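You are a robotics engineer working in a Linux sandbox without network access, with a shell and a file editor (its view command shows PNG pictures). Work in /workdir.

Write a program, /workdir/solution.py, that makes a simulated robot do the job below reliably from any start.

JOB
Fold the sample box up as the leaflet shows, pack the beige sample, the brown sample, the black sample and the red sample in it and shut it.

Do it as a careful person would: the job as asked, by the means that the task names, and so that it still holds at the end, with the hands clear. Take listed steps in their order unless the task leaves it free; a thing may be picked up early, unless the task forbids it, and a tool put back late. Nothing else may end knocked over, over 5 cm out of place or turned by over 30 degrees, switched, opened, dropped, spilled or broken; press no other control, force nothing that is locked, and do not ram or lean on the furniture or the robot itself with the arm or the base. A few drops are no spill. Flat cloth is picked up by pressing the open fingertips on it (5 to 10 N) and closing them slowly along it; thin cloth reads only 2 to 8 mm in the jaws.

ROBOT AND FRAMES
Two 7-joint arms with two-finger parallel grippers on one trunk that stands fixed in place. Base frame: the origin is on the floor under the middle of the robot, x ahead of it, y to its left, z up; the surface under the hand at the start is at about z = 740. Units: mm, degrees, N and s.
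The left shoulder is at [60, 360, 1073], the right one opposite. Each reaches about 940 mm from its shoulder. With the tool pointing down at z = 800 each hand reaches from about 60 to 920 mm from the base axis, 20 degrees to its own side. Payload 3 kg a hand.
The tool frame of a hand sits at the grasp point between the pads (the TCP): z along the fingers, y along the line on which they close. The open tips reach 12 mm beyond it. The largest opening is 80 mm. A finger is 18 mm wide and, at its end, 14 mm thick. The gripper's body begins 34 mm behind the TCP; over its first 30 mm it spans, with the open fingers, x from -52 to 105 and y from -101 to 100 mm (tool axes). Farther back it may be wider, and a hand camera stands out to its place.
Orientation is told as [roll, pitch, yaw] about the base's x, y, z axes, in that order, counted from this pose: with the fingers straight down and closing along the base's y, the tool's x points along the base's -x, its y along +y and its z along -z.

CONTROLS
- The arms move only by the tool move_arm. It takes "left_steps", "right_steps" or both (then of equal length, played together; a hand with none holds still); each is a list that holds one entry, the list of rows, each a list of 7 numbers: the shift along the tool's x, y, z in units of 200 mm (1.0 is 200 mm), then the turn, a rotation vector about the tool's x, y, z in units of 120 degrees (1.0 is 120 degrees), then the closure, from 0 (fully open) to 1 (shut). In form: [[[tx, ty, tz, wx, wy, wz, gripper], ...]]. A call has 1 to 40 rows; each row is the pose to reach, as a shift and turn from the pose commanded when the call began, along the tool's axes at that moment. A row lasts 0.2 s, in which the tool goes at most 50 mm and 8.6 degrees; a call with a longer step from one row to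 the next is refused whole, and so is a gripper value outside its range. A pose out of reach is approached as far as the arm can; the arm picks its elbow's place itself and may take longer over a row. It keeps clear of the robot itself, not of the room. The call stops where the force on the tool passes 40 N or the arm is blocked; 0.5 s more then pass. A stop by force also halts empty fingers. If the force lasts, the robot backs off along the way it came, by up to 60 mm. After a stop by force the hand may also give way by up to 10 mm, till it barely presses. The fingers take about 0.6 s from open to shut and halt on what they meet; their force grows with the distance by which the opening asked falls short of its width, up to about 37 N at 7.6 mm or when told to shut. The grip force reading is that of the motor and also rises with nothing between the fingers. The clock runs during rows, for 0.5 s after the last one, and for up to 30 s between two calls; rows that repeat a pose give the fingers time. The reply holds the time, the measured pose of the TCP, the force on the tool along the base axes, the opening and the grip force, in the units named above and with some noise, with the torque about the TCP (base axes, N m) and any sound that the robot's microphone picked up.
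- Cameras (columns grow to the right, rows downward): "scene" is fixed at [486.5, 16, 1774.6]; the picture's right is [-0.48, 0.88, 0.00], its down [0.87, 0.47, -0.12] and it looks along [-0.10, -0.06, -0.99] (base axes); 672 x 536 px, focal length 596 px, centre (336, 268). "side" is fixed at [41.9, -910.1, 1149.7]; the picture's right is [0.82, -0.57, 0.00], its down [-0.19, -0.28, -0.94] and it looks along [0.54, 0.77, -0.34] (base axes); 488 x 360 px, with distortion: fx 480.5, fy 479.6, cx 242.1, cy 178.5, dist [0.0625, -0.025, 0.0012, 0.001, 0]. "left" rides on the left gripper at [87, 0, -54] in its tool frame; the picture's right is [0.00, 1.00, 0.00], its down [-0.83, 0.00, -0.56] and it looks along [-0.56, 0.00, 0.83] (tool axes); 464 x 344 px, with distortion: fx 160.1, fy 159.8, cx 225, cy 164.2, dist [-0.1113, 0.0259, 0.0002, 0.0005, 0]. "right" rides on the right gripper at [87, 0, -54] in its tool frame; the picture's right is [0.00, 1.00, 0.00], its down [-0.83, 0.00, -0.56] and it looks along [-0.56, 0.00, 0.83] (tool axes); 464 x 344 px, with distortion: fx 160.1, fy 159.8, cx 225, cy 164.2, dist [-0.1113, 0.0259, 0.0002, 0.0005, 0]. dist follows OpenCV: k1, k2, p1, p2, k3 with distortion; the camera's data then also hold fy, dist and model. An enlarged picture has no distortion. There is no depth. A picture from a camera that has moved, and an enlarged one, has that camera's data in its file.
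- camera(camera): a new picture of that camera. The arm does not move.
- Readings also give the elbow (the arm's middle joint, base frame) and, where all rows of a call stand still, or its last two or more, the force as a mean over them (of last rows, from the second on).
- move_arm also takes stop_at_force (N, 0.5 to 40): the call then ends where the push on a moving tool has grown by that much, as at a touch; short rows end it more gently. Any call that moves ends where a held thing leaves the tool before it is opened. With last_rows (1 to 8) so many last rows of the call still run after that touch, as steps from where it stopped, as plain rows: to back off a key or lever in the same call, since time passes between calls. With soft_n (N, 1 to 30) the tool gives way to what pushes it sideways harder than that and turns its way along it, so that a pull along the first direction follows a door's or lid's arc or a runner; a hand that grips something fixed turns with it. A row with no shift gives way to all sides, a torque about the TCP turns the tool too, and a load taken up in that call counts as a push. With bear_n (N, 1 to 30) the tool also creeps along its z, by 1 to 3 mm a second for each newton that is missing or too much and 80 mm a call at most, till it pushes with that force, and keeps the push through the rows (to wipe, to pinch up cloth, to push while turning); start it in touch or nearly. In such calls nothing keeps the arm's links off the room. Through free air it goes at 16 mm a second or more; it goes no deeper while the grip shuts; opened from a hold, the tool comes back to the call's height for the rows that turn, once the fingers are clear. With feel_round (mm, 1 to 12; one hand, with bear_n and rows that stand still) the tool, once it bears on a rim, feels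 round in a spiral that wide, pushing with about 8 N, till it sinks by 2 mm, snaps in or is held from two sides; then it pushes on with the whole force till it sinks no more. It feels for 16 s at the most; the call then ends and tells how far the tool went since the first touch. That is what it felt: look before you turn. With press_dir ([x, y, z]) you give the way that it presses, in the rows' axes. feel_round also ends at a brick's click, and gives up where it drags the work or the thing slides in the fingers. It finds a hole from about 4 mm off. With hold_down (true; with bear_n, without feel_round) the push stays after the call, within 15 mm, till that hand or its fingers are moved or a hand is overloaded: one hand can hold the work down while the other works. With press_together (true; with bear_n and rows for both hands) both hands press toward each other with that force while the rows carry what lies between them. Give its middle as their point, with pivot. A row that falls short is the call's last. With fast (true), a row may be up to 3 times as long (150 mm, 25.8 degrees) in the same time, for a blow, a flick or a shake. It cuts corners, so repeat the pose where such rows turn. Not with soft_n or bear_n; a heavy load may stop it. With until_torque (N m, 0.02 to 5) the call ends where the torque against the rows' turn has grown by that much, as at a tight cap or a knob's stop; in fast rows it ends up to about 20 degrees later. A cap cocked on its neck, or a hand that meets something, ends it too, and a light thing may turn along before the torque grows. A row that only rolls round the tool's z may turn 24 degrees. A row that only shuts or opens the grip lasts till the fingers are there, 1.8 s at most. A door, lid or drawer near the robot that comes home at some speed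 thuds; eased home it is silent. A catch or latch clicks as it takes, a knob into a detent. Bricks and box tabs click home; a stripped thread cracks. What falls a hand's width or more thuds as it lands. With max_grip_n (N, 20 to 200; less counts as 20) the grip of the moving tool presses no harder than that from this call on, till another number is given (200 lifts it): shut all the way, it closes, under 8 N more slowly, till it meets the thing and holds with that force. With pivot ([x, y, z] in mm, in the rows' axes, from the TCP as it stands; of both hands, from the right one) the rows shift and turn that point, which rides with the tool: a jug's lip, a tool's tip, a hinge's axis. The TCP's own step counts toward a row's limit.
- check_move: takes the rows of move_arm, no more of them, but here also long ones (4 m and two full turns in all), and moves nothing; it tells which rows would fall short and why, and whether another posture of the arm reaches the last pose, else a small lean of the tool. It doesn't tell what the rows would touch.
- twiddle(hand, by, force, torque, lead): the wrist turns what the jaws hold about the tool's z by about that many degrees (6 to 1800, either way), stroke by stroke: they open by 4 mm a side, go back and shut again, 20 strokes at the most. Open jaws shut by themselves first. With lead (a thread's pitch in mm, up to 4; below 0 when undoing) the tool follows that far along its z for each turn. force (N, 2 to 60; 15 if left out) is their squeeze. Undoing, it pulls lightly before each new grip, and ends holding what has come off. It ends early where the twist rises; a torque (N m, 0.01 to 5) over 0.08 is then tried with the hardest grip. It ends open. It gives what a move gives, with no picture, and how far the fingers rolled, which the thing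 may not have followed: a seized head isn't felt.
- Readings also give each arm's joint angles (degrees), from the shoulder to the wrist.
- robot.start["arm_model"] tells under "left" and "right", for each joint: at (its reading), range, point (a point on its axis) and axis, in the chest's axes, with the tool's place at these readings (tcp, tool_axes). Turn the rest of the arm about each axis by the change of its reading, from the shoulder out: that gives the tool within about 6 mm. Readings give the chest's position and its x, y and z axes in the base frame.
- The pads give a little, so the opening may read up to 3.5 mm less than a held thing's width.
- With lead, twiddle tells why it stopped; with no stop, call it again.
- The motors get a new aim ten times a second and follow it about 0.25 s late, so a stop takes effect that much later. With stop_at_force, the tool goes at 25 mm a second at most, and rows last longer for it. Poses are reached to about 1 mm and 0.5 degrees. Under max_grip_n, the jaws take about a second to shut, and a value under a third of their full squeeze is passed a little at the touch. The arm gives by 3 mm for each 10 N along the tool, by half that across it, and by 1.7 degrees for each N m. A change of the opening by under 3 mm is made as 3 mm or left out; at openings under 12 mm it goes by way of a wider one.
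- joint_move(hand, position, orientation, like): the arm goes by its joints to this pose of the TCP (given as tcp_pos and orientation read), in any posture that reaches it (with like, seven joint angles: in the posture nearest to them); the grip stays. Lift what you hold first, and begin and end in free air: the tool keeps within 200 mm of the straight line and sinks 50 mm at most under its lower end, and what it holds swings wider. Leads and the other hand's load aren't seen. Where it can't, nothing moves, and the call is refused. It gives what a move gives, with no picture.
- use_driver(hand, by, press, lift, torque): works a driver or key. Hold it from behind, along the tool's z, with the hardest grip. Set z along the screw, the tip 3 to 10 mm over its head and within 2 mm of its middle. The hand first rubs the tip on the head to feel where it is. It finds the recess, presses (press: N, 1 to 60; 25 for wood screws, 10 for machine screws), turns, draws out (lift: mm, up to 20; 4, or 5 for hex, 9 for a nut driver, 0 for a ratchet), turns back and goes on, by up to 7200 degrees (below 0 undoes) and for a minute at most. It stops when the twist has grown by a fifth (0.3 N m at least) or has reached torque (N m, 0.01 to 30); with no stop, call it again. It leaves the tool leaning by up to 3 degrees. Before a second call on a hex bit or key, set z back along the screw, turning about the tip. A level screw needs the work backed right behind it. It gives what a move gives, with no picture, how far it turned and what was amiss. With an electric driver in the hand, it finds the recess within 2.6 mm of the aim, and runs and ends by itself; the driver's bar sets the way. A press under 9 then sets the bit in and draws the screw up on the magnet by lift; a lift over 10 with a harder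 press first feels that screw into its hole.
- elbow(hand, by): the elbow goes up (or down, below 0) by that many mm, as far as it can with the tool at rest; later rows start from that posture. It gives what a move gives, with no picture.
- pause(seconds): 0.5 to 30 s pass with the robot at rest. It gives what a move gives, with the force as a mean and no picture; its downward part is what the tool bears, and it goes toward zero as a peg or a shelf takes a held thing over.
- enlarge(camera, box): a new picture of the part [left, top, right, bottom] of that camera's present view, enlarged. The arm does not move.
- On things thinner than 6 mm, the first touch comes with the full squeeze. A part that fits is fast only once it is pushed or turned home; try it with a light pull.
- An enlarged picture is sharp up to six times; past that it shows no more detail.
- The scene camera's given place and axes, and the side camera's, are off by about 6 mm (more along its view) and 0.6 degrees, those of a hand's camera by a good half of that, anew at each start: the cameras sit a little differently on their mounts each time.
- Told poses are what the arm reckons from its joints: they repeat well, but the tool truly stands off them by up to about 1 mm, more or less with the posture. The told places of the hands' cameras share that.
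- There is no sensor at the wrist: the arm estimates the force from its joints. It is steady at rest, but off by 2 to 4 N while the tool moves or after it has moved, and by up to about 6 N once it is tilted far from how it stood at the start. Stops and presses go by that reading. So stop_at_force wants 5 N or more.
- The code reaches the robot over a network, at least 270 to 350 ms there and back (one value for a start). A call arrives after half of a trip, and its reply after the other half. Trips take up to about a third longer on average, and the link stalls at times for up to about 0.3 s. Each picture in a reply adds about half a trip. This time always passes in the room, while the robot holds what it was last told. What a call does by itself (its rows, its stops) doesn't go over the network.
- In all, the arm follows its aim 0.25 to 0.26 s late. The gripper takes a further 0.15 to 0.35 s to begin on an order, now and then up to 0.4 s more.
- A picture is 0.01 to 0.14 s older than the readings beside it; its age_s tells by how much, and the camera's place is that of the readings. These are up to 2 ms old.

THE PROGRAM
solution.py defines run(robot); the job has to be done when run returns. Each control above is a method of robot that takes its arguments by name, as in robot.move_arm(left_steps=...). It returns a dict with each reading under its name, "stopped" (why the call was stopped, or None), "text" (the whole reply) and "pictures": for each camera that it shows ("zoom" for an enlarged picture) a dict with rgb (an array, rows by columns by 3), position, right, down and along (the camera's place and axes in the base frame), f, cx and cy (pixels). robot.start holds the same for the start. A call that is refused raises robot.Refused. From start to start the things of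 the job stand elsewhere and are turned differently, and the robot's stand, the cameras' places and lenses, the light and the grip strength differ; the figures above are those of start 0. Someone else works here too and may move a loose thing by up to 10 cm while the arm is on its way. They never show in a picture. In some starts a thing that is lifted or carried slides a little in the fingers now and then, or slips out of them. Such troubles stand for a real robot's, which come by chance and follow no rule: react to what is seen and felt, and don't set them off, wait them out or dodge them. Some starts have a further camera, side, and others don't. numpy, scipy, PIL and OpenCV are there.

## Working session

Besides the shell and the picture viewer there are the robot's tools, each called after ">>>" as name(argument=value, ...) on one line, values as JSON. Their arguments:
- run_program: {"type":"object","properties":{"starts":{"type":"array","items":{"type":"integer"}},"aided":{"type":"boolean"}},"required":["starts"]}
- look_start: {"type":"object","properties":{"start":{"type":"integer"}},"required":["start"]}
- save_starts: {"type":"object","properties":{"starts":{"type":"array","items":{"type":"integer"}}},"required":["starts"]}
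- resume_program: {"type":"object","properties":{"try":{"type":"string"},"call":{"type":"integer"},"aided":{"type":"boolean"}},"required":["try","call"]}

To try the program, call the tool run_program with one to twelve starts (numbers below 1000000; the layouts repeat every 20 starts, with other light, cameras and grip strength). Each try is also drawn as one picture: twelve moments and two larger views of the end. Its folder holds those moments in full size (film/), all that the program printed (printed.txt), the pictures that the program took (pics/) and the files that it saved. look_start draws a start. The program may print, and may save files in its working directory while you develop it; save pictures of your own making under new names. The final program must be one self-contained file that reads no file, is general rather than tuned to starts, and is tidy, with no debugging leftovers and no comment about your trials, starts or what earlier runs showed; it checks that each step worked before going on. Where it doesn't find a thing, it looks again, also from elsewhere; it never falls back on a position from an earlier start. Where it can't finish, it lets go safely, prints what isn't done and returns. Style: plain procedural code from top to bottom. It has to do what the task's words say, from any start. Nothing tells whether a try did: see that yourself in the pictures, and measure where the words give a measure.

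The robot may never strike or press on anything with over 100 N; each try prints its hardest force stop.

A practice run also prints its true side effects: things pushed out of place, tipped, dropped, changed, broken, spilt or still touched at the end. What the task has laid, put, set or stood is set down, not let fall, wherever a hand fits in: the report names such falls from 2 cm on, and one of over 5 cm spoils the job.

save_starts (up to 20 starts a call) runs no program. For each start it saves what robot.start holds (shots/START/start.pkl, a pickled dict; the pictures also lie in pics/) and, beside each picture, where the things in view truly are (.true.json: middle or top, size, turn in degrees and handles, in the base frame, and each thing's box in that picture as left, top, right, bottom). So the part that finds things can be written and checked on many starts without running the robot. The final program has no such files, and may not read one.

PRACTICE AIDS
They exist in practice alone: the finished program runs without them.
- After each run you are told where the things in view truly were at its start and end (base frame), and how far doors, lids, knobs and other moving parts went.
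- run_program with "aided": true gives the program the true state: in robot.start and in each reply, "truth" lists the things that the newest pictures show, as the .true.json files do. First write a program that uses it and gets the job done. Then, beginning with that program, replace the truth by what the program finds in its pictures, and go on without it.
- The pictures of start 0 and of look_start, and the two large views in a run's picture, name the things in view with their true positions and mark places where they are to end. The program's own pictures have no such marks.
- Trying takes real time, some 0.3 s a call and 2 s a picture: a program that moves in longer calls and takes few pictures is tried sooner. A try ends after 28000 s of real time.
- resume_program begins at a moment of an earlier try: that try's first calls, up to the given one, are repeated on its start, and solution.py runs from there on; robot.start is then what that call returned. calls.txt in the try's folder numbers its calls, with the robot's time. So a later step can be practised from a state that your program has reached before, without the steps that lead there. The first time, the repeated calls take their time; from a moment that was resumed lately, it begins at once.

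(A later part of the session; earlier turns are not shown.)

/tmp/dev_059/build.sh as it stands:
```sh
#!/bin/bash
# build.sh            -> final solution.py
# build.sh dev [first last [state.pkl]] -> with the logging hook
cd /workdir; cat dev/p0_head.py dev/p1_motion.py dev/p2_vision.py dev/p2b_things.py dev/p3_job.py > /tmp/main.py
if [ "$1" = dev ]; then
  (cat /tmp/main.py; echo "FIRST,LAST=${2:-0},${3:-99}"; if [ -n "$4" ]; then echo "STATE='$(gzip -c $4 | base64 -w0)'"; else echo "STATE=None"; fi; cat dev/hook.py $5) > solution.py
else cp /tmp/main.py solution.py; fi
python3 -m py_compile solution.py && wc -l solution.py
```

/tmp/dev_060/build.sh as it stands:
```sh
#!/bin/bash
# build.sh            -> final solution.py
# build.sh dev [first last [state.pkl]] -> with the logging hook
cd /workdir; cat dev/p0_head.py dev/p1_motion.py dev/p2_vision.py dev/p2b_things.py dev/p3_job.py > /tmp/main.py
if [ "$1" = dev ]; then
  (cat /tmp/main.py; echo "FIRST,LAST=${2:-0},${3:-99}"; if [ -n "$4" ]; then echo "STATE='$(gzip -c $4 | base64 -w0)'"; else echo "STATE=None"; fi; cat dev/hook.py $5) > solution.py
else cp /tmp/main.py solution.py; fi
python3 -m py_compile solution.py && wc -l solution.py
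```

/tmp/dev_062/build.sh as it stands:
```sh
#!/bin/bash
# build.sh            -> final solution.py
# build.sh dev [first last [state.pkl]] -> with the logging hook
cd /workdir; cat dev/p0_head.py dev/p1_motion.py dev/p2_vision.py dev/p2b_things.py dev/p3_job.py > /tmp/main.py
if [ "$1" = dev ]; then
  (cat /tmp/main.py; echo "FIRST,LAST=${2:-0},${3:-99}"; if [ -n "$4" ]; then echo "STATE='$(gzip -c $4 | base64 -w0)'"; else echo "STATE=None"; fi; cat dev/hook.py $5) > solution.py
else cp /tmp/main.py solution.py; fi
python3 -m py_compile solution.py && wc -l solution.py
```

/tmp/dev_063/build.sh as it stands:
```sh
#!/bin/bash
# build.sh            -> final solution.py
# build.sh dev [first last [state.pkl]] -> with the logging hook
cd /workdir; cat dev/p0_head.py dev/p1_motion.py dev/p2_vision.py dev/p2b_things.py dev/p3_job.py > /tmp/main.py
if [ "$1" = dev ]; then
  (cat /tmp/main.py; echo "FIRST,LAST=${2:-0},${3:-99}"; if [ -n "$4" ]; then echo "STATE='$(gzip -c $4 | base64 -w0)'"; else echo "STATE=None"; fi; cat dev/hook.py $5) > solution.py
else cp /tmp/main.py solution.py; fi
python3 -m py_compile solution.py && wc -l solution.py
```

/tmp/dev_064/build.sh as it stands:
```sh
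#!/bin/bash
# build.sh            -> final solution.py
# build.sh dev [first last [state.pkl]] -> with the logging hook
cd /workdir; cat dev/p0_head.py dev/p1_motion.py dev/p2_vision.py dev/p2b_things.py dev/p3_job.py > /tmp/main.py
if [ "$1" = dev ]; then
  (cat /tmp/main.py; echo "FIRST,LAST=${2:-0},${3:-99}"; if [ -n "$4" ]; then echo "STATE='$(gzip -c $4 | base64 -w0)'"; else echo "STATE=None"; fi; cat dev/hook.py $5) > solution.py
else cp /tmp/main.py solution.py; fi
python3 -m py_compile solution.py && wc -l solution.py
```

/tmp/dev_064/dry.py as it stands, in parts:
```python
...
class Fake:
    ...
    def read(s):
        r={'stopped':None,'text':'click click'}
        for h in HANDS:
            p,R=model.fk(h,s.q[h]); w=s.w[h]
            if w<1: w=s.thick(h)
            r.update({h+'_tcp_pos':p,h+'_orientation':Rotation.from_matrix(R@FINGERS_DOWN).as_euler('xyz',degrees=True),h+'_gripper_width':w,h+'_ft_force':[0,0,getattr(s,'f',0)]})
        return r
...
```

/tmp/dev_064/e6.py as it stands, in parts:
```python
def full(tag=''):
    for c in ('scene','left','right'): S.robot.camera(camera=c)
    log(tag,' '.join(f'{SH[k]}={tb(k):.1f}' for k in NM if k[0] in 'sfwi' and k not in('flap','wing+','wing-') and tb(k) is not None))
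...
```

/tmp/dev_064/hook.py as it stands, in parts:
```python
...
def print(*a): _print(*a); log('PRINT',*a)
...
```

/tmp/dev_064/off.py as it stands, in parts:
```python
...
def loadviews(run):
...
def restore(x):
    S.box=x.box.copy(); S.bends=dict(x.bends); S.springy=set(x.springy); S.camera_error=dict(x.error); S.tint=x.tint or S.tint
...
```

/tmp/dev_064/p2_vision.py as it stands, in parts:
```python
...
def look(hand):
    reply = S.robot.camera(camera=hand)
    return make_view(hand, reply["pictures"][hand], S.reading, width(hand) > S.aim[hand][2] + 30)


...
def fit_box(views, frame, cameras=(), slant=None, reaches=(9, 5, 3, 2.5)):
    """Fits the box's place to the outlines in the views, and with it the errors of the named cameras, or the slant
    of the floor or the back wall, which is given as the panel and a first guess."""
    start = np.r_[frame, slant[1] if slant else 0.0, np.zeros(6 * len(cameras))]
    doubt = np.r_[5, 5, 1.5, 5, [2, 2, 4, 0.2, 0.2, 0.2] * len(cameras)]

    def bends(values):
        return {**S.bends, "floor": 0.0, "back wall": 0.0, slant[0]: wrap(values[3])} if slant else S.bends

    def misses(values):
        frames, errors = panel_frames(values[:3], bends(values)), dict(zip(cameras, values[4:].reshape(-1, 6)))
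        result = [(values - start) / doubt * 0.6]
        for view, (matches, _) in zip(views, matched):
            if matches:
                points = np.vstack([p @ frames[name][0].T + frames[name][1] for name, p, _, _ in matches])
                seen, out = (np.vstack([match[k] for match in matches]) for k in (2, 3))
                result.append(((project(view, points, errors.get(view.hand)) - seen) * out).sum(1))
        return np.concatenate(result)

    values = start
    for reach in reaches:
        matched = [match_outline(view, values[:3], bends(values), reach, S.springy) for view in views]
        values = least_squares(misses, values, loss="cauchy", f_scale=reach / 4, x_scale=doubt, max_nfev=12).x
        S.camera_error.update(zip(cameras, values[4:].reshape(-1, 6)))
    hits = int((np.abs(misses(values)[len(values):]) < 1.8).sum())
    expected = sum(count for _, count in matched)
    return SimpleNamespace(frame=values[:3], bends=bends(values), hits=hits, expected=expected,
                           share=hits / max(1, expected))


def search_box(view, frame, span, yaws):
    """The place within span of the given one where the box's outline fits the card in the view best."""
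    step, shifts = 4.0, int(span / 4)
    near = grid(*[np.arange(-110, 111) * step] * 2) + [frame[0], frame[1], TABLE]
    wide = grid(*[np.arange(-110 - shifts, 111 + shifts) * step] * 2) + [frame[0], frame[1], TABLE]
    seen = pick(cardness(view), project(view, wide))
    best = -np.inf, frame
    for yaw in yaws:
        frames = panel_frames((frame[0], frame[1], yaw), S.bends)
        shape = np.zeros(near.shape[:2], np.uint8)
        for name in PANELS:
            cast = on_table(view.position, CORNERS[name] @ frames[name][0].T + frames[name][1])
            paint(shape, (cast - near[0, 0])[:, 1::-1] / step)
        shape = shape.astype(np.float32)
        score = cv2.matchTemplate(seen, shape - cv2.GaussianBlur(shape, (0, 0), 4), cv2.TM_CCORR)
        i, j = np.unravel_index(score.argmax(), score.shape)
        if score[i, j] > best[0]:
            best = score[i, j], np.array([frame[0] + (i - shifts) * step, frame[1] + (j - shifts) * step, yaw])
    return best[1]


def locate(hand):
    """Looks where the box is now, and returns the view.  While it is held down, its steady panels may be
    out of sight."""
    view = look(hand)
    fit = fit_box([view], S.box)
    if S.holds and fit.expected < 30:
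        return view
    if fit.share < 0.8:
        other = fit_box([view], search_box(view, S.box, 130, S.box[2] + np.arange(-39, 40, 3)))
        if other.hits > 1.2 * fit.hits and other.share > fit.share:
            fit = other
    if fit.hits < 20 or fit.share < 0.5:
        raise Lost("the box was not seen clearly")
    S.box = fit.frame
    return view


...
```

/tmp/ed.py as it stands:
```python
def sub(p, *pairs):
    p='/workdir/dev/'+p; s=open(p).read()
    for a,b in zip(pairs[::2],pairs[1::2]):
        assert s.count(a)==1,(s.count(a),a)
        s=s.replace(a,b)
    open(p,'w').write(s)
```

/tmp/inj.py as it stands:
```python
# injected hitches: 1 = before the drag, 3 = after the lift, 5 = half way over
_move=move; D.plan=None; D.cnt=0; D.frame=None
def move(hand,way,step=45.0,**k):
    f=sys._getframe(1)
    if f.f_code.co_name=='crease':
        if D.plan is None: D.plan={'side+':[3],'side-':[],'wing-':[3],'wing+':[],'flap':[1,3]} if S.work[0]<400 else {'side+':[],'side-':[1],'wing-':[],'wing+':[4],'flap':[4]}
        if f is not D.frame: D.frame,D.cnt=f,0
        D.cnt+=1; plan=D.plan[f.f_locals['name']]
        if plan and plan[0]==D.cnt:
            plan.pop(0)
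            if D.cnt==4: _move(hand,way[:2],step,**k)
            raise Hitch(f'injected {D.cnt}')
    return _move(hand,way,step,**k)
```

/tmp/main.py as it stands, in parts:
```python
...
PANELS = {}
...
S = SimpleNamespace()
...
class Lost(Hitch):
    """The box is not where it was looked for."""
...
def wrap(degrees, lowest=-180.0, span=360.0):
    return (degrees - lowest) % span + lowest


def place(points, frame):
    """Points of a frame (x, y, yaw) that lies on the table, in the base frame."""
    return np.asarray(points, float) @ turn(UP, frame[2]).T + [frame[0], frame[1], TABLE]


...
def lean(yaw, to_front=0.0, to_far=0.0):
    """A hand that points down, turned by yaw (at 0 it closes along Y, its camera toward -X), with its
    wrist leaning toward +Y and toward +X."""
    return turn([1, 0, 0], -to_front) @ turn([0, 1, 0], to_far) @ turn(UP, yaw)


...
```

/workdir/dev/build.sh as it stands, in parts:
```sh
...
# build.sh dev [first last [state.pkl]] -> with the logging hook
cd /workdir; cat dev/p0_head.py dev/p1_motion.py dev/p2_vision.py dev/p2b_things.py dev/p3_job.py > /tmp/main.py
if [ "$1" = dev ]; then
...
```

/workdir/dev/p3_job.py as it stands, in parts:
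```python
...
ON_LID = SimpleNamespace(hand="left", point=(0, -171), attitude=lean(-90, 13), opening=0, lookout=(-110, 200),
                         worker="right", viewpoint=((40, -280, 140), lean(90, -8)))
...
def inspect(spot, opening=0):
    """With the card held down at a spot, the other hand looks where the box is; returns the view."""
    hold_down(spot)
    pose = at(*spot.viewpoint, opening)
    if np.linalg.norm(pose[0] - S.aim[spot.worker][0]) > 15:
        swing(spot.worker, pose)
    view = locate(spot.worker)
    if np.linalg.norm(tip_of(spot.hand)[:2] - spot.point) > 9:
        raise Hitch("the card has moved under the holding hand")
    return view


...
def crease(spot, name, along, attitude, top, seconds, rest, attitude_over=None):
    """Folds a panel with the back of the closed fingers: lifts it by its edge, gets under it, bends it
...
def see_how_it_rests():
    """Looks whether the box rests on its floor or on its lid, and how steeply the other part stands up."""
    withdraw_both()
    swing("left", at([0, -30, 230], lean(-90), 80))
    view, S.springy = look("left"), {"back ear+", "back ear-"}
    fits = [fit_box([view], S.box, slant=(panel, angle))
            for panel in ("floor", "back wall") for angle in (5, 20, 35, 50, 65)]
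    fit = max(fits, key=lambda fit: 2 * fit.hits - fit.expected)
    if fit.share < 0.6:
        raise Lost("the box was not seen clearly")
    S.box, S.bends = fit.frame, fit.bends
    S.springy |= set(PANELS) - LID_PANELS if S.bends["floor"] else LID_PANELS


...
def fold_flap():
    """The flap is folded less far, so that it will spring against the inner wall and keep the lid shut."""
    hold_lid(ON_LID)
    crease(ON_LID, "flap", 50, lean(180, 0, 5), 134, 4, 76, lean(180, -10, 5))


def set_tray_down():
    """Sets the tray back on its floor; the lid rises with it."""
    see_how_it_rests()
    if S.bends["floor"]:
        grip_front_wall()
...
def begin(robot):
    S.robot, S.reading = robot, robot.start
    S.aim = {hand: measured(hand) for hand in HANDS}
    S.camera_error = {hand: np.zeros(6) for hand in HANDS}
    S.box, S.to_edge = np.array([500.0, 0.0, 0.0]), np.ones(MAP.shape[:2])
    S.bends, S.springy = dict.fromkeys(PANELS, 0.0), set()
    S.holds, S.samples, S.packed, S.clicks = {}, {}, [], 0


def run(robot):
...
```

```bash
cd /workdir; python3 - <<'E'
exec(open('/tmp/ed.py').read())
sub('p2_vision.py',
'''    """Fits the box's place to the outlines in the views, and with it the errors of the named cameras, or the slant
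    of the floor or the back wall, which is given as the panel and a first guess."""
''','''    """Fits the box's place to the outlines in the views, and with it the errors of the named cameras, or the slant
    of one panel, which is given with a first guess.  While the floor slants, the back wall lies flat, and the
    other way round."""
''',
'''        return {**S.bends, "floor": 0.0, "back wall": 0.0, slant[0]: wrap(values[3])} if slant else S.bends
''','''        if not slant:
            return S.bends
        lying = {} if PANELS[slant[0]][0] else {"floor": 0.0, "back wall": 0.0}
        return {**S.bends, **lying, slant[0]: wrap(values[3])}
''',
'''def search_box(''','''def fit_slant(view, panels):
    """The best fit with one of these panels at whatever slant the view shows."""
    fits = [fit_box([view], S.box, slant=(panel, angle)) for panel in panels for angle in (5, 20, 35, 50, 65)]
    return max(fits, key=lambda fit: 2 * fit.hits - fit.expected)


def search_box(''')
E
cat > /tmp/a.py <<'E'
exec(open('/workdir/dev/off.py').read())
from multiprocessing import Pool
def one(run):
    V=loadviews(run); out=[]
    k=[i for i,x in enumerate(V) if x.by in('hold_lid','see_how_it_rests','_sr') and x.bends['wing+']>80 and (x.true_bends['wing+'] or 0)>80]
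    if not k: return [run+' none '+str({x.by for x in V})]
    V=V[k[0]:][:9]; box=V[0].box
    for i,x in enumerate(V):
        restore(x); S.box=box; S.bends.update({'wing+':92,'wing-':92})
        T=[y.true for y in V[i:i+3] if y.true is not None]; T=T[0] if T else np.full(3,np.nan)
        if x.by=='locate':
            S.springy-={'flap'}; f=fit_slant(x.view,['flap']); S.bends=f.bends
        else:
            S.springy={'back ear+','back ear-','flap'}; f=fit_slant(x.view,['floor','back wall'])
        box=f.frame
        out.append(f"{run[:3]}_{run[-3:]} {x.n} {x.by[:4]} {x.hand[0]} err {f.frame-T} at flap {(place([0,-282,0],f.frame)-place([0,-282,0],T))[:2]} flap {f.bends['flap']:.0f} true {x.true_bends['flap']} hits {f.hits} {f.share:.2f}")
    return out
for o in Pool(8).map(one,['074_start145','074_start130','075_start125','075_start161','075_start130','075_start179','075_start160']): print('\n'.join(o[:6]))
E
python3 /tmp/a.py
```

```text
074_145 339 see_ l err [-0.95 -0.77  0.  ] at flap [-0.93 -0.77] flap 76 true 0.5 hits 178 0.99
074_145 343 loca l err [ 1.05 -4.34 -0.25] at flap [-0.17 -4.33] flap -2 true 0.5 hits 117 1.00
074_145 349 loca r err [ 0.17 -0.41 -0.17] at flap [-0.68 -0.4 ] flap -2 true 0.5 hits 89 0.98
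074_145 356 see_ l err [ 0.57 -3.71 -0.06] at flap [ 0.28 -3.71] flap 76 true 0.5 hits 189 1.00
074_145 360 loca l err [ 1.19 -4.6  -0.2 ] at flap [ 0.18 -4.59] flap -2 true 0.5 hits 117 1.00
074_145 366 loca r err [ 0.47 -0.59 -0.16] at flap [-0.33 -0.58] flap -2 true 0.5 hits 88 0.98
074_130 360 see_ l err [-0.87 -5.58 -0.13] at flap [-1.48 -5.56] flap 76 true 0.7 hits 181 0.96
074_130 364 loca l err [ 0.48 -6.87 -0.27] at flap [-0.82 -6.82] flap -4 true 0.7 hits 117 0.98
074_130 370 loca r err [ 1.69 -1.15 -0.39] at flap [-0.23 -1.07] flap -1 true 0.7 hits 89 0.95
074_130 377 see_ l err [-1.34 -5.12  0.01] at flap [-1.28 -5.12] flap 76 true 0.7 hits 182 0.98
074_130 381 loca l err [-0.22 -5.88 -0.19] at flap [-1.18 -5.84] flap -5 true 0.7 hits 117 1.00
074_130 387 loca r err [ 0.4  -1.12 -0.17] at flap [-0.43 -1.09] flap -1 true 0.7 hits 86 0.92
075_125 346 see_ l err [ 0.5  -3.   -0.22] at flap [-0.57 -2.96] flap 0 true 1.2 hits 174 0.96
075_125 350 loca l err [ 1.81 -3.36 -0.32] at flap [ 0.25 -3.3 ] flap -2 true 1.2 hits 119 1.00
075_125 356 loca r err [ 0.72 -0.17 -0.26] at flap [-0.57 -0.12] flap 0 true 1.2 hits 93 1.00
075_125 369 see_ l err [ 0.5  -2.35 -0.14] at flap [-0.2  -2.32] flap 0 true 18.6 hits 169 1.00
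075_125 373 loca l err [ 1.97 -3.31 -0.33] at flap [ 0.33 -3.25] flap 14 true 18.6 hits 119 1.00
075_125 379 loca r err [ 0.99  0.56 -0.24] at flap [-0.17  0.61] flap 17 true 18.5 hits 88 1.00
075_161 384 see_ l err [-1.59 -0.79  0.58] at flap [ 1.28 -0.85] flap 0 true 0.8 hits 189 1.00
075_161 388 loca l err [-1.75 -1.    0.39] at flap [ 0.16 -1.04] flap -2 true 0.8 hits 119 1.00
075_161 394 loca r err [ 0.27 -0.29  0.1 ] at flap [ 0.75 -0.3 ] flap -2 true 0.8 hits 94 1.00
075_161 407 see_ l err [-1.39 -0.56  0.59] at flap [ 1.52 -0.61] flap 0 true 17.6 hits 189 1.00
075_161 411 loca l err [-1.69 -0.45  0.38] at flap [ 0.18 -0.48] flap 16 true 17.6 hits 119 1.00
075_161 417 loca r err [ 1.09  1.05 -0.02] at flap [0.99 1.05] flap 15 true 17.6 hits 89 0.99
075_130 342 see_ l err [-0.96 -5.33 -0.27] at flap [-2.3  -5.25] flap 76 true 46.3 hits 171 0.91
075_130 346 loca l err [ 0.21 -7.29 -0.37] at flap [-1.59 -7.17] flap 28 true 46.3 hits 100 0.86
075_130 352 loca r err [ 2.35  1.44 -0.59] at flap [-0.56  1.63] flap 42 true 46.3 hits 79 0.86
075_130 359 see_ l err [-0.31 -4.87 -0.13] at flap [-0.97 -4.83] flap 76 true 46.3 hits 179 0.94
075_130 363 loca l err [ 0.75 -7.48 -0.45] at flap [-1.48 -7.33] flap 81 true 46.3 hits 95 0.86
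075_130 369 loca r err [ 2.15  1.99 -0.43] at flap [0.05 2.13] flap 41 true 46.2 hits 78 0.85
075_179 366 see_ l err [-2.88 -0.96  0.19] at flap [-1.95 -1.02] flap 76 true 47.5 hits 185 1.00
075_179 370 loca l err [-3.12 -1.38  0.04] at flap [-2.93 -1.4 ] flap 36 true 47.5 hits 118 1.00
075_179 376 loca r err [-1.04  0.59  0.34] at flap [0.63 0.49] flap 46 true 47.5 hits 93 1.00
075_179 383 see_ l err [-1.6  -0.75  0.08] at flap [-1.2  -0.77] flap 76 true 47.5 hits 189 1.00
075_179 387 loca l err [-1.62 -0.84 -0.1 ] at flap [-2.12 -0.8 ] flap 36 true 47.5 hits 119 1.00
075_179 393 loca r err [-0.39  0.85  0.17] at flap [0.46 0.79] flap 46 true 47.5 hits 89 1.00
075_160 341 see_ l err [-0.02  0.33  0.04] at flap [0.19 0.33] flap 76 true 47.2 hits 178 1.00
075_160 345 loca l err [ 0.02 -2.16  0.01] at flap [ 0.08 -2.16] flap 37 true 47.2 hits 119 1.00
075_160 351 loca r err [ 0.56  1.17 -0.08] at flap [0.15 1.17] flap 45 true 47.2 hits 90 1.00
075_160 358 see_ l err [-0.98 -0.09  0.27] at flap [ 0.33 -0.09] flap 76 true 47.1 hits 187 1.00
075_160 362 loca l err [-0.48 -3.22  0.08] at flap [-0.09 -3.22] flap 37 true 47.1 hits 117 1.00
075_160 368 loca r err [-0.23  0.64  0.09] at flap [0.24 0.64] flap 46 true 47.1 hits 90 1.00
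```

```bash
cd /workdir; cat > /tmp/a.py <<'E'
exec(open('/workdir/dev/off.py').read())
from multiprocessing import Pool
def one(run):
    V=loadviews(run); out=[]
    k=[i for i,x in enumerate(V) if x.hand=='right' and x.by=='locate' and x.bends['wing+']>80 and (x.true_bends['wing+'] or 0)>80 and not x.bends['flap'] and x.true is not None]
    if not k: return [run+' none']
    x=V[k[0]+1]; restore(x); S.bends.update({'wing+':92,'wing-':92}); T=x.true; o=run
    if T is None: return [run+' no truth']
    for f in (fit_box([x.view],S.box),fit_slant(x.view,['flap'])):
        o+=f" | {(place([50,-320,0],f.frame)-place([50,-320,0],T))[:2]} hold {(place([0,-171,0],f.frame)-place([0,-171,0],T))[:2]} flap {f.bends['flap']:.0f} {f.share:.2f}"
    return [o]
R=[d.split('/')[-1] for p in ('063','069','074','075') for d in sorted(glob.glob(f'/workdir/runs/{p}_*'))]
for o in Pool(8).map(one,R): print('\n'.join(o))
E
python3 /tmp/a.py; grep -h BEND runs/075_start1{25,30,60}/log.txt | cut -c1-90
```

```text
063_start41 | [ 0.85 -0.79] hold [ 1.68 -0.5 ] flap 0 1.00 | [ 0.88 -0.85] hold [ 1.8  -0.53] flap 0 1.00
063_start44 | [-1.26 -0.47] hold [-0.04 -0.05] flap 0 1.00 | [-1.18 -0.58] hold [-0.04 -0.19] flap 1 1.00
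063_start45 | [0.7  0.72] hold [0.14 0.54] flap 0 1.00 | [0.71 0.68] hold [0.17 0.5 ] flap 0 1.00
063_start49 | [-0.73  0.44] hold [0.18 0.71] flap 0 1.00 | [-0.71  0.29] hold [0.32 0.59] flap 1 1.00
063_start52 | [ 0.25 -0.96] hold [ 0.12 -1.01] flap 0 1.00 | [ 0.31 -1.26] hold [ 0.14 -1.32] flap 2 1.00
063_start55 | [-1.88 -0.81] hold [ 0.08 -0.22] flap 0 1.00 | [-1.85 -0.99] hold [ 0.09 -0.4 ] flap 1 1.00
063_start57 | [1.33 1.11] hold [0.16 0.77] flap 0 1.00 | [1.34 1.1 ] hold [0.22 0.77] flap -0 1.00
063_start59 | [0.09 0.01] hold [-0.09 -0.04] flap 0 1.00 | [0.08 0.01] hold [-0.1  -0.04] flap 0 1.00
069_start125 none
069_start130 | [-0.3  -2.27] hold [ 2.66 -1.47] flap 0 1.00 | [ 2.31 -3.48] hold [ 3.21 -3.23] flap 8 0.87
069_start145 | [-1.3  -2.01] hold [ 1.31 -1.2 ] flap 0 1.00 | [-0.98 -2.26] hold [ 1.39 -1.52] flap 2 1.00
069_start160 | [ 0.46 -0.75] hold [ 1.17 -0.51] flap 0 1.00 | [ 0.7 -0.9] hold [ 1.21 -0.72] flap 1 1.00
069_start161 | [0.56 0.03] hold [ 0.37 -0.04] flap 0 1.00 | [0.57 0.13] hold [0.39 0.07] flap -1 1.00
069_start165 none
069_start173 | [-0.63 -0.54] hold [2.11 0.39] flap 0 1.00 | [-0.6  -0.75] hold [2.22 0.22] flap 2 1.00
074_start125 | [-0.54 -0.4 ] hold [ 0.5  -0.08] flap 0 1.00 | [-0.43 -0.51] hold [ 0.55 -0.21] flap 1 1.00
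074_start130 | [-1.12 -2.1 ] hold [ 2.29 -1.12] flap 0 1.00 | [ 1.31 -3.09] hold [ 2.58 -2.72] flap 8 0.87
074_start145 | [-1.15 -1.81] hold [ 1.12 -1.08] flap 0 1.00 | [-1.12 -2.02] hold [ 1.27 -1.26] flap 1 1.00
074_start161 | [ 0.48 -0.32] hold [ 0.55 -0.3 ] flap 0 1.00 | [ 0.49 -0.3 ] hold [ 0.55 -0.28] flap -0 1.00
074_start165 | [-3.3   0.25] hold [0.36 1.32] flap 0 1.00 | [-3.29  0.1 ] hold [0.45 1.19] flap 1 1.00
074_start179 | [ 1.33 -0.65] hold [ 0.84 -0.81] flap 0 1.00 | [ 1.29 -0.71] hold [ 0.84 -0.85] flap 0 1.00
075_start125 | [-1.18 -0.21] hold [0.04 0.15] flap 0 1.00 | [-1.06 -0.5 ] hold [ 0.18 -0.14] flap 2 1.00
075_start130 | [-1.58 -2.39] hold [ 2.55 -1.33] flap 0 0.99 | [-1.3  -2.67] hold [ 2.8  -1.62] flap 2 0.99
075_start160 | [1.3  0.29] hold [1.07 0.21] flap 0 1.00 | [1.39 0.24] hold [1.06 0.13] flap 1 1.00
075_start161 | [ 1.22 -0.57] hold [ 1.75 -0.41] flap 0 1.00 | [ 1.26 -0.53] hold [ 1.73 -0.38] flap 0 1.00
075_start165 | [-2.9   0.33] hold [0.3  1.27] flap 0 1.00 | [-2.91  0.23] hold [0.3  1.17] flap 1 1.00
075_start179 | [ 1.56 -0.51] hold [ 1.19 -0.61] flap 0 0.99 | [ 1.58 -0.5 ] hold [ 1.2 -0.6] flap -0 0.99
BEND floor 39.1 bw 0.0 true 39.3 z 793.0 [363.6 -11.5 -0.7] None
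BEND floor 39.1 bw 0.0 true 39.3 z 793.0 [363.6 -11.4 -0.7] None
BEND floor 36.3 bw 0.0 true 37.5 z 790.0 [367.1 -13.1 -1.4] None
BEND floor 35.5 bw 0.0 true 36.5 z 790.0 [368.3 -14.5 -1.5] None
BEND floor 35.4 bw 0.0 true 36.3 z 790.0 [368.4 -10.8 -2.2] None
BEND floor 34.5 bw 0.0 true 36.2 z 789.0 [367.8 -8.1 -2.2] None
BEND floor 34.2 bw 0.0 true 35.9 z 789.0 [367.9 -5.5 -2.2] None
BEND floor 34.1 bw 0.0 true 35.9 z 789.0 [366.8 -2.9 -2.2] None
BEND floor 38.1 bw 0.0 true 39.0 z 793.0 [448.6 -26.8 -2.6] None
BEND floor 38.3 bw 0.0 true 39.0 z 793.0 [448.8 -26.9 -2.6] None
BEND floor 35.8 bw 0.0 true 38.0 z 791.0 [450.6 -31.5 -2.8] None
BEND floor 35.0 bw 0.0 true 37.3 z 791.0 [451.6 -28.8 -3.3] None
BEND floor 34.3 bw 0.0 true 36.7 z 790.0 [450.9 -26.5 -3.7] None
BEND floor 33.9 bw 0.0 true 36.5 z 790.0 [450.1 -23.3 -3.9] None
BEND floor 33.5 bw 0.0 true 36.0 z 789.0 [449. -19.6 -3.9] None
BEND floor 33.0 bw 0.0 true 35.6 z 789.0 [447.8 -16.7 -4.1] None
BEND floor 38.6 bw 0.0 true 39.0 z 793.0 [412.3 -22.3 0.9] None
BEND floor 38.6 bw 0.0 true 39.0 z 793.0 [412.1 -22.1 0.9] None
BEND floor 37.9 bw 0.0 true 38.6 z 792.0 [413.2 -24.1 0.6] None
BEND floor 37.8 bw 0.0 true 38.0 z 791.0 [412.8 -21. 0.2] None
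BEND floor 36.0 bw 0.0 true 37.5 z 791.0 [412.6 -20.4 0.2] None
BEND floor 37.0 bw 0.0 true 37.1 z 790.0 [411.2 -15. 0.2] None
BEND floor 36.9 bw 0.0 true 37.0 z 790.0 [410.5 -12.4 0.2] None
BEND floor 36.8 bw 0.0 true 36.7 z 790.0 [409. -9. 0.2] None
```

```bash
cd /workdir; python3 - <<'E'
exec(open('/tmp/ed.py').read())
sub('p2_vision.py',
'''    """Looks where the box is now, and returns the view.  While it is held down, its steady panels may be
    out of sight."""
    view = look(hand)
    fit = fit_box([view], S.box)
''','''    """Looks where the box is now and how far a half-folded panel stands up, and returns the view.  While the
    box is held down, its steady panels may be out of sight."""
    view = look(hand)
    fit = fit_slant(view, S.half_folded) if S.half_folded - S.springy else fit_box([view], S.box)
''',
'''        raise Lost("the box was not seen clearly")
    S.box = fit.frame
''','''        raise Lost("the box was not seen clearly")
    S.box, S.bends = fit.frame, fit.bends
''')
sub('p3_job.py',
'''    fits = [fit_box([view], S.box, slant=(panel, angle))
            for panel in ("floor", "back wall") for angle in (5, 20, 35, 50, 65)]
    fit = max(fits, key=lambda fit: 2 * fit.hits - fit.expected)
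''','''    fit = fit_slant(view, ("floor", "back wall"))
''',
'''    crease(ON_LID, "flap", 50, lean(180, 0, 5), 134, 4, 76, lean(180, -10, 5))
''','''    try:
        crease(ON_LID, "flap", 50, lean(180, 0, 5), 134, 4, 76, lean(180, -10, 5))
    except Hitch:
        S.half_folded = {"flap"}
        raise
    S.half_folded = set()
''',
'''    S.bends, S.springy = dict.fromkeys(PANELS, 0.0), set()
''','''    S.bends, S.springy, S.half_folded = dict.fromkeys(PANELS, 0.0), set(), set()
''',
'- spot.point) > 9:','- spot.point) > 12:')
E
awk '/==== stage 1/{f=1} f' runs/075_start161/log.txt runs/075_start165/log.txt | grep -E "passed its limit|reach|REFUSED" | cut -c1-220; echo; awk '/==== stage 1/{f=1} /==== stage 2/{f=0} f' runs/074_start161/log.txt | cut -c1-200 | sed -n 8,45p
```

```text
REFUSED joint_move crease it found no way there; nothing moved
[88] slide_blank:937 157.2 L[-12.2 78.3 7.6] F[-3 0 6] w0.0 R[-2.9 -176.7 8.2] F[0 0 0] w0.0 | box[-7.6 36.3 1.8] | 6 (right hand): passed its limit at 40 N 
[93] slide_blank:937 165.1 L[-15.9 94.6 7.3] F[-1 -2 2] w0.0 R[-4.2 -159.9 7.7] F[2 0 4] w0.0 | box[-9.9 51.8 2.8] | 8 (right hand): passed its limit at 40 N 
[98] slide_blank:937 172.5 L[-9.5 79.1 7.6] F[-1 -1 2] w0.0 R[-1.6 -175.8 8.7] F[2 1 1] w0.0 | box[-6.9 35.9 1.5] | 7 (right hand): passed its limit at 40 N 
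[103] slide_blank:937 180.6 L[-13.8 101.7 7.3] F[-2 1 4] w0.0 R[-0.8 -151.5 8.5] F[1 0 1] w0.0 | box[-10.1 53.4 2.6] | 10 (right hand): passed its limit at 40 N 
REFUSED joint_move crease it found no way there; nothing moved

[131] hold_down:974 237.8 L[-0.9 95. 4.2] F[-7 9 29] w79.9 | 
[132] press_down:261 239.4 L[-0.9 94.9 4.2] F[-7 9 29] w79.9 | 
[133] press_down:261 241.1 L[-0.9 94.9 4.2] F[-1 1 29] w79.9 | 
[134] inspect:986 joint 243.9 R[0.2 -200.7 149.5] F[0 0 0] w0.0 q[-84 57 98 156 -68 64 -22] lF[0 0 29] | 
[135] LOC r [395.8 -22.2 0.6] err [0.1 -0.6 0.2] hits 220 1.00
[136] crease:1025 joint 246.8 R[154. -55.2 99.8] F[0 1 0] w0.0 q[-40 62 73 120 -69 58 -21] lF[-1 0 28] | 
[137] touch_table:997 248.9 R[155.2 -55.2 4.1] F[-1 0 1] w0.0 lF[0 1 29] | 
[138] touch_table:999 251.6 R[154.4 -55.4 1.2] F[0 0 1] w0.0 lF[-1 1 29] | | 9 (right hand): touch
[139] crease:1032 255.4 R[130.8 -55.6 31.3] F[8 1 1] w0.0 lF[-3 1 29] | sF=44 box[-2.2 0.6 -0.8] 
[140] crease:1034 257.7 R[151.5 -54.5 3.4] F[0 1 1] w0.0 lF[-2 1 29] | sF=18 box[-2.2 0.6 -0.8] 
[141] crease:1037 260.0 R[133.7 -54.6 18.8] F[5 3 -2] w0.0 lF[-2 1 29] | sF=40 box[-2.2 0.6 -0.8] 
[142] crease:1039 262.0 R[110.2 -54.2 34.6] F[4 2 2] w0.0 lF[-2 1 29] | sF=75 box[-2.2 0.6 -0.8] 
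[143] crease:1040 265.5 R[69.4 -54.1 20.7] F[4 0 21] w0.0 lF[-2 1 28] | sF=145 efF=-21 ebF=-21 box[-2.2 0.6 -0.8] 
[144] crease:1041 pause 274.4 lF[-2 1 28] rF[0 0 11] | sF=156 efF=-64 ebF=-64 box[-2.2 0.6 -0.8] 
[145] crease:1043 277.4 R[122.2 -54.7 99. ] F[0 1 0] w0.0 lF[-2 0 28] | sF=92 efF=-34 ebF=-34 box[-2.2 0.6 -0.8] 
[146] inspect:986 joint 280.4 R[0.6 -199.8 150.1] F[0 -1 1] w0.0 q[-84 57 98 156 -68 63 -22] lF[-3 2 29] | box[-2.2 0.6 -0.8] 
[147] LOC r [393.8 -22.1 -0.2] err [0.2 -0.6 0.1] hits 177 1.00
CARD 10 -1.00
[148] LOC r [393.7 -22.1 -0.2] err [0.1 -0.5 0.1] hits 176 1.00
REFUSED joint_move crease it found no way there; nothing moved
[149] crease:1025 joint 286.9 R[-154.2 -54.5 100.2] F[0 0 0] w0.0 q[54 -7 6 170 14 13 -44] lF[-3 2 29] | 
[150] touch_table:997 289.0 R[-154.6 -54.3 3.3] F[-1 -1 1] w0.0 lF[-3 2 29] | 
[151] touch_table:999 291.3 R[-154.6 -55.3 1.2] F[-1 -1 1] w0.0 lF[-3 2 29] | | 7 (right hand): touch
[152] crease:1032 293.3 R[-145.2 -56.3 1.2] F[-1 0 1] w0.0 lF[0 2 3] | box[2.4 0.7 0.5] | 6 (right hand): passed its limit at 40 N 
[153] press_down:261 294.9 L[-1.6 95.9 4.4] F[-5 8 28] w79.9 | box[2.4 0.7 0.5] 
PRINT fold a side up: stopped in row 6 (right hand): the force on the tool passed its limit at 40 N (the readings are from after the stop); the commanded pose is now the measured one
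[154] withdraw:271 296.2 R[-145.6 -59.5 41.2] F[-1 0 2] w0.0 lF[-4 8 28] | box[2.4 0.7 0.5] 
[155] withdraw:276 299.3 R[77.1 -396.3 130.3] F[0 1 1] w0.0 lF[-5 8 28] | box[2.4 0.7 0.4] 
[156] withdraw:271 300.6 L[5.5 96.2 34.4] F[0 -1 -1] w79.9 | box[2.4 0.7 0.4] 
[157] withdraw:276 304.1 L[74.1 341.1 130.6] F[2 0 1] w79.9 | box[2.4 0.7 0.4] 
[158] hold_down:970 joint 306.9 L[-0.2 95.9 130.1] F[1 -1 1] w79.9 q[-47 47 83 139 -51 57 74] | box[2.4 0.7 0.4] 
[159] LOC l [395.2 -21.1 0.6] err [-0.8 0.3 0.4] hits 106 0.95
[160] hold_down:972 309.7 L[0.3 95.5 9. ] F[1 0 -1] w79.9 | 
[161] hold_down:974 311.5 L[0. 95. 4.4] F[-4 8 27] w79.7 | 
[162] press_down:261 313.2 L[0. 95. 4.3] F[-4 8 27] w79.7 | 
[163] press_down:261 314.8 L[0.1 95. 4.3] F[0 3 28] w79.7 | 
[164] inspect:986 joint 320.3 R[0.5 -199.7 149.9] F[0 -1 1] w0.0 q[-84 57 98 156 -68 63 -22] lF[0 3 29] | 
[165] LOC r [395.9 -21.7 0.5] err [-0.5 -0.3 0.2] hits 128 0.99
```

```bash
cd /workdir; dev/build.sh dev 0 99 "" /tmp/inj.py
```

```text
1611 solution.py
```

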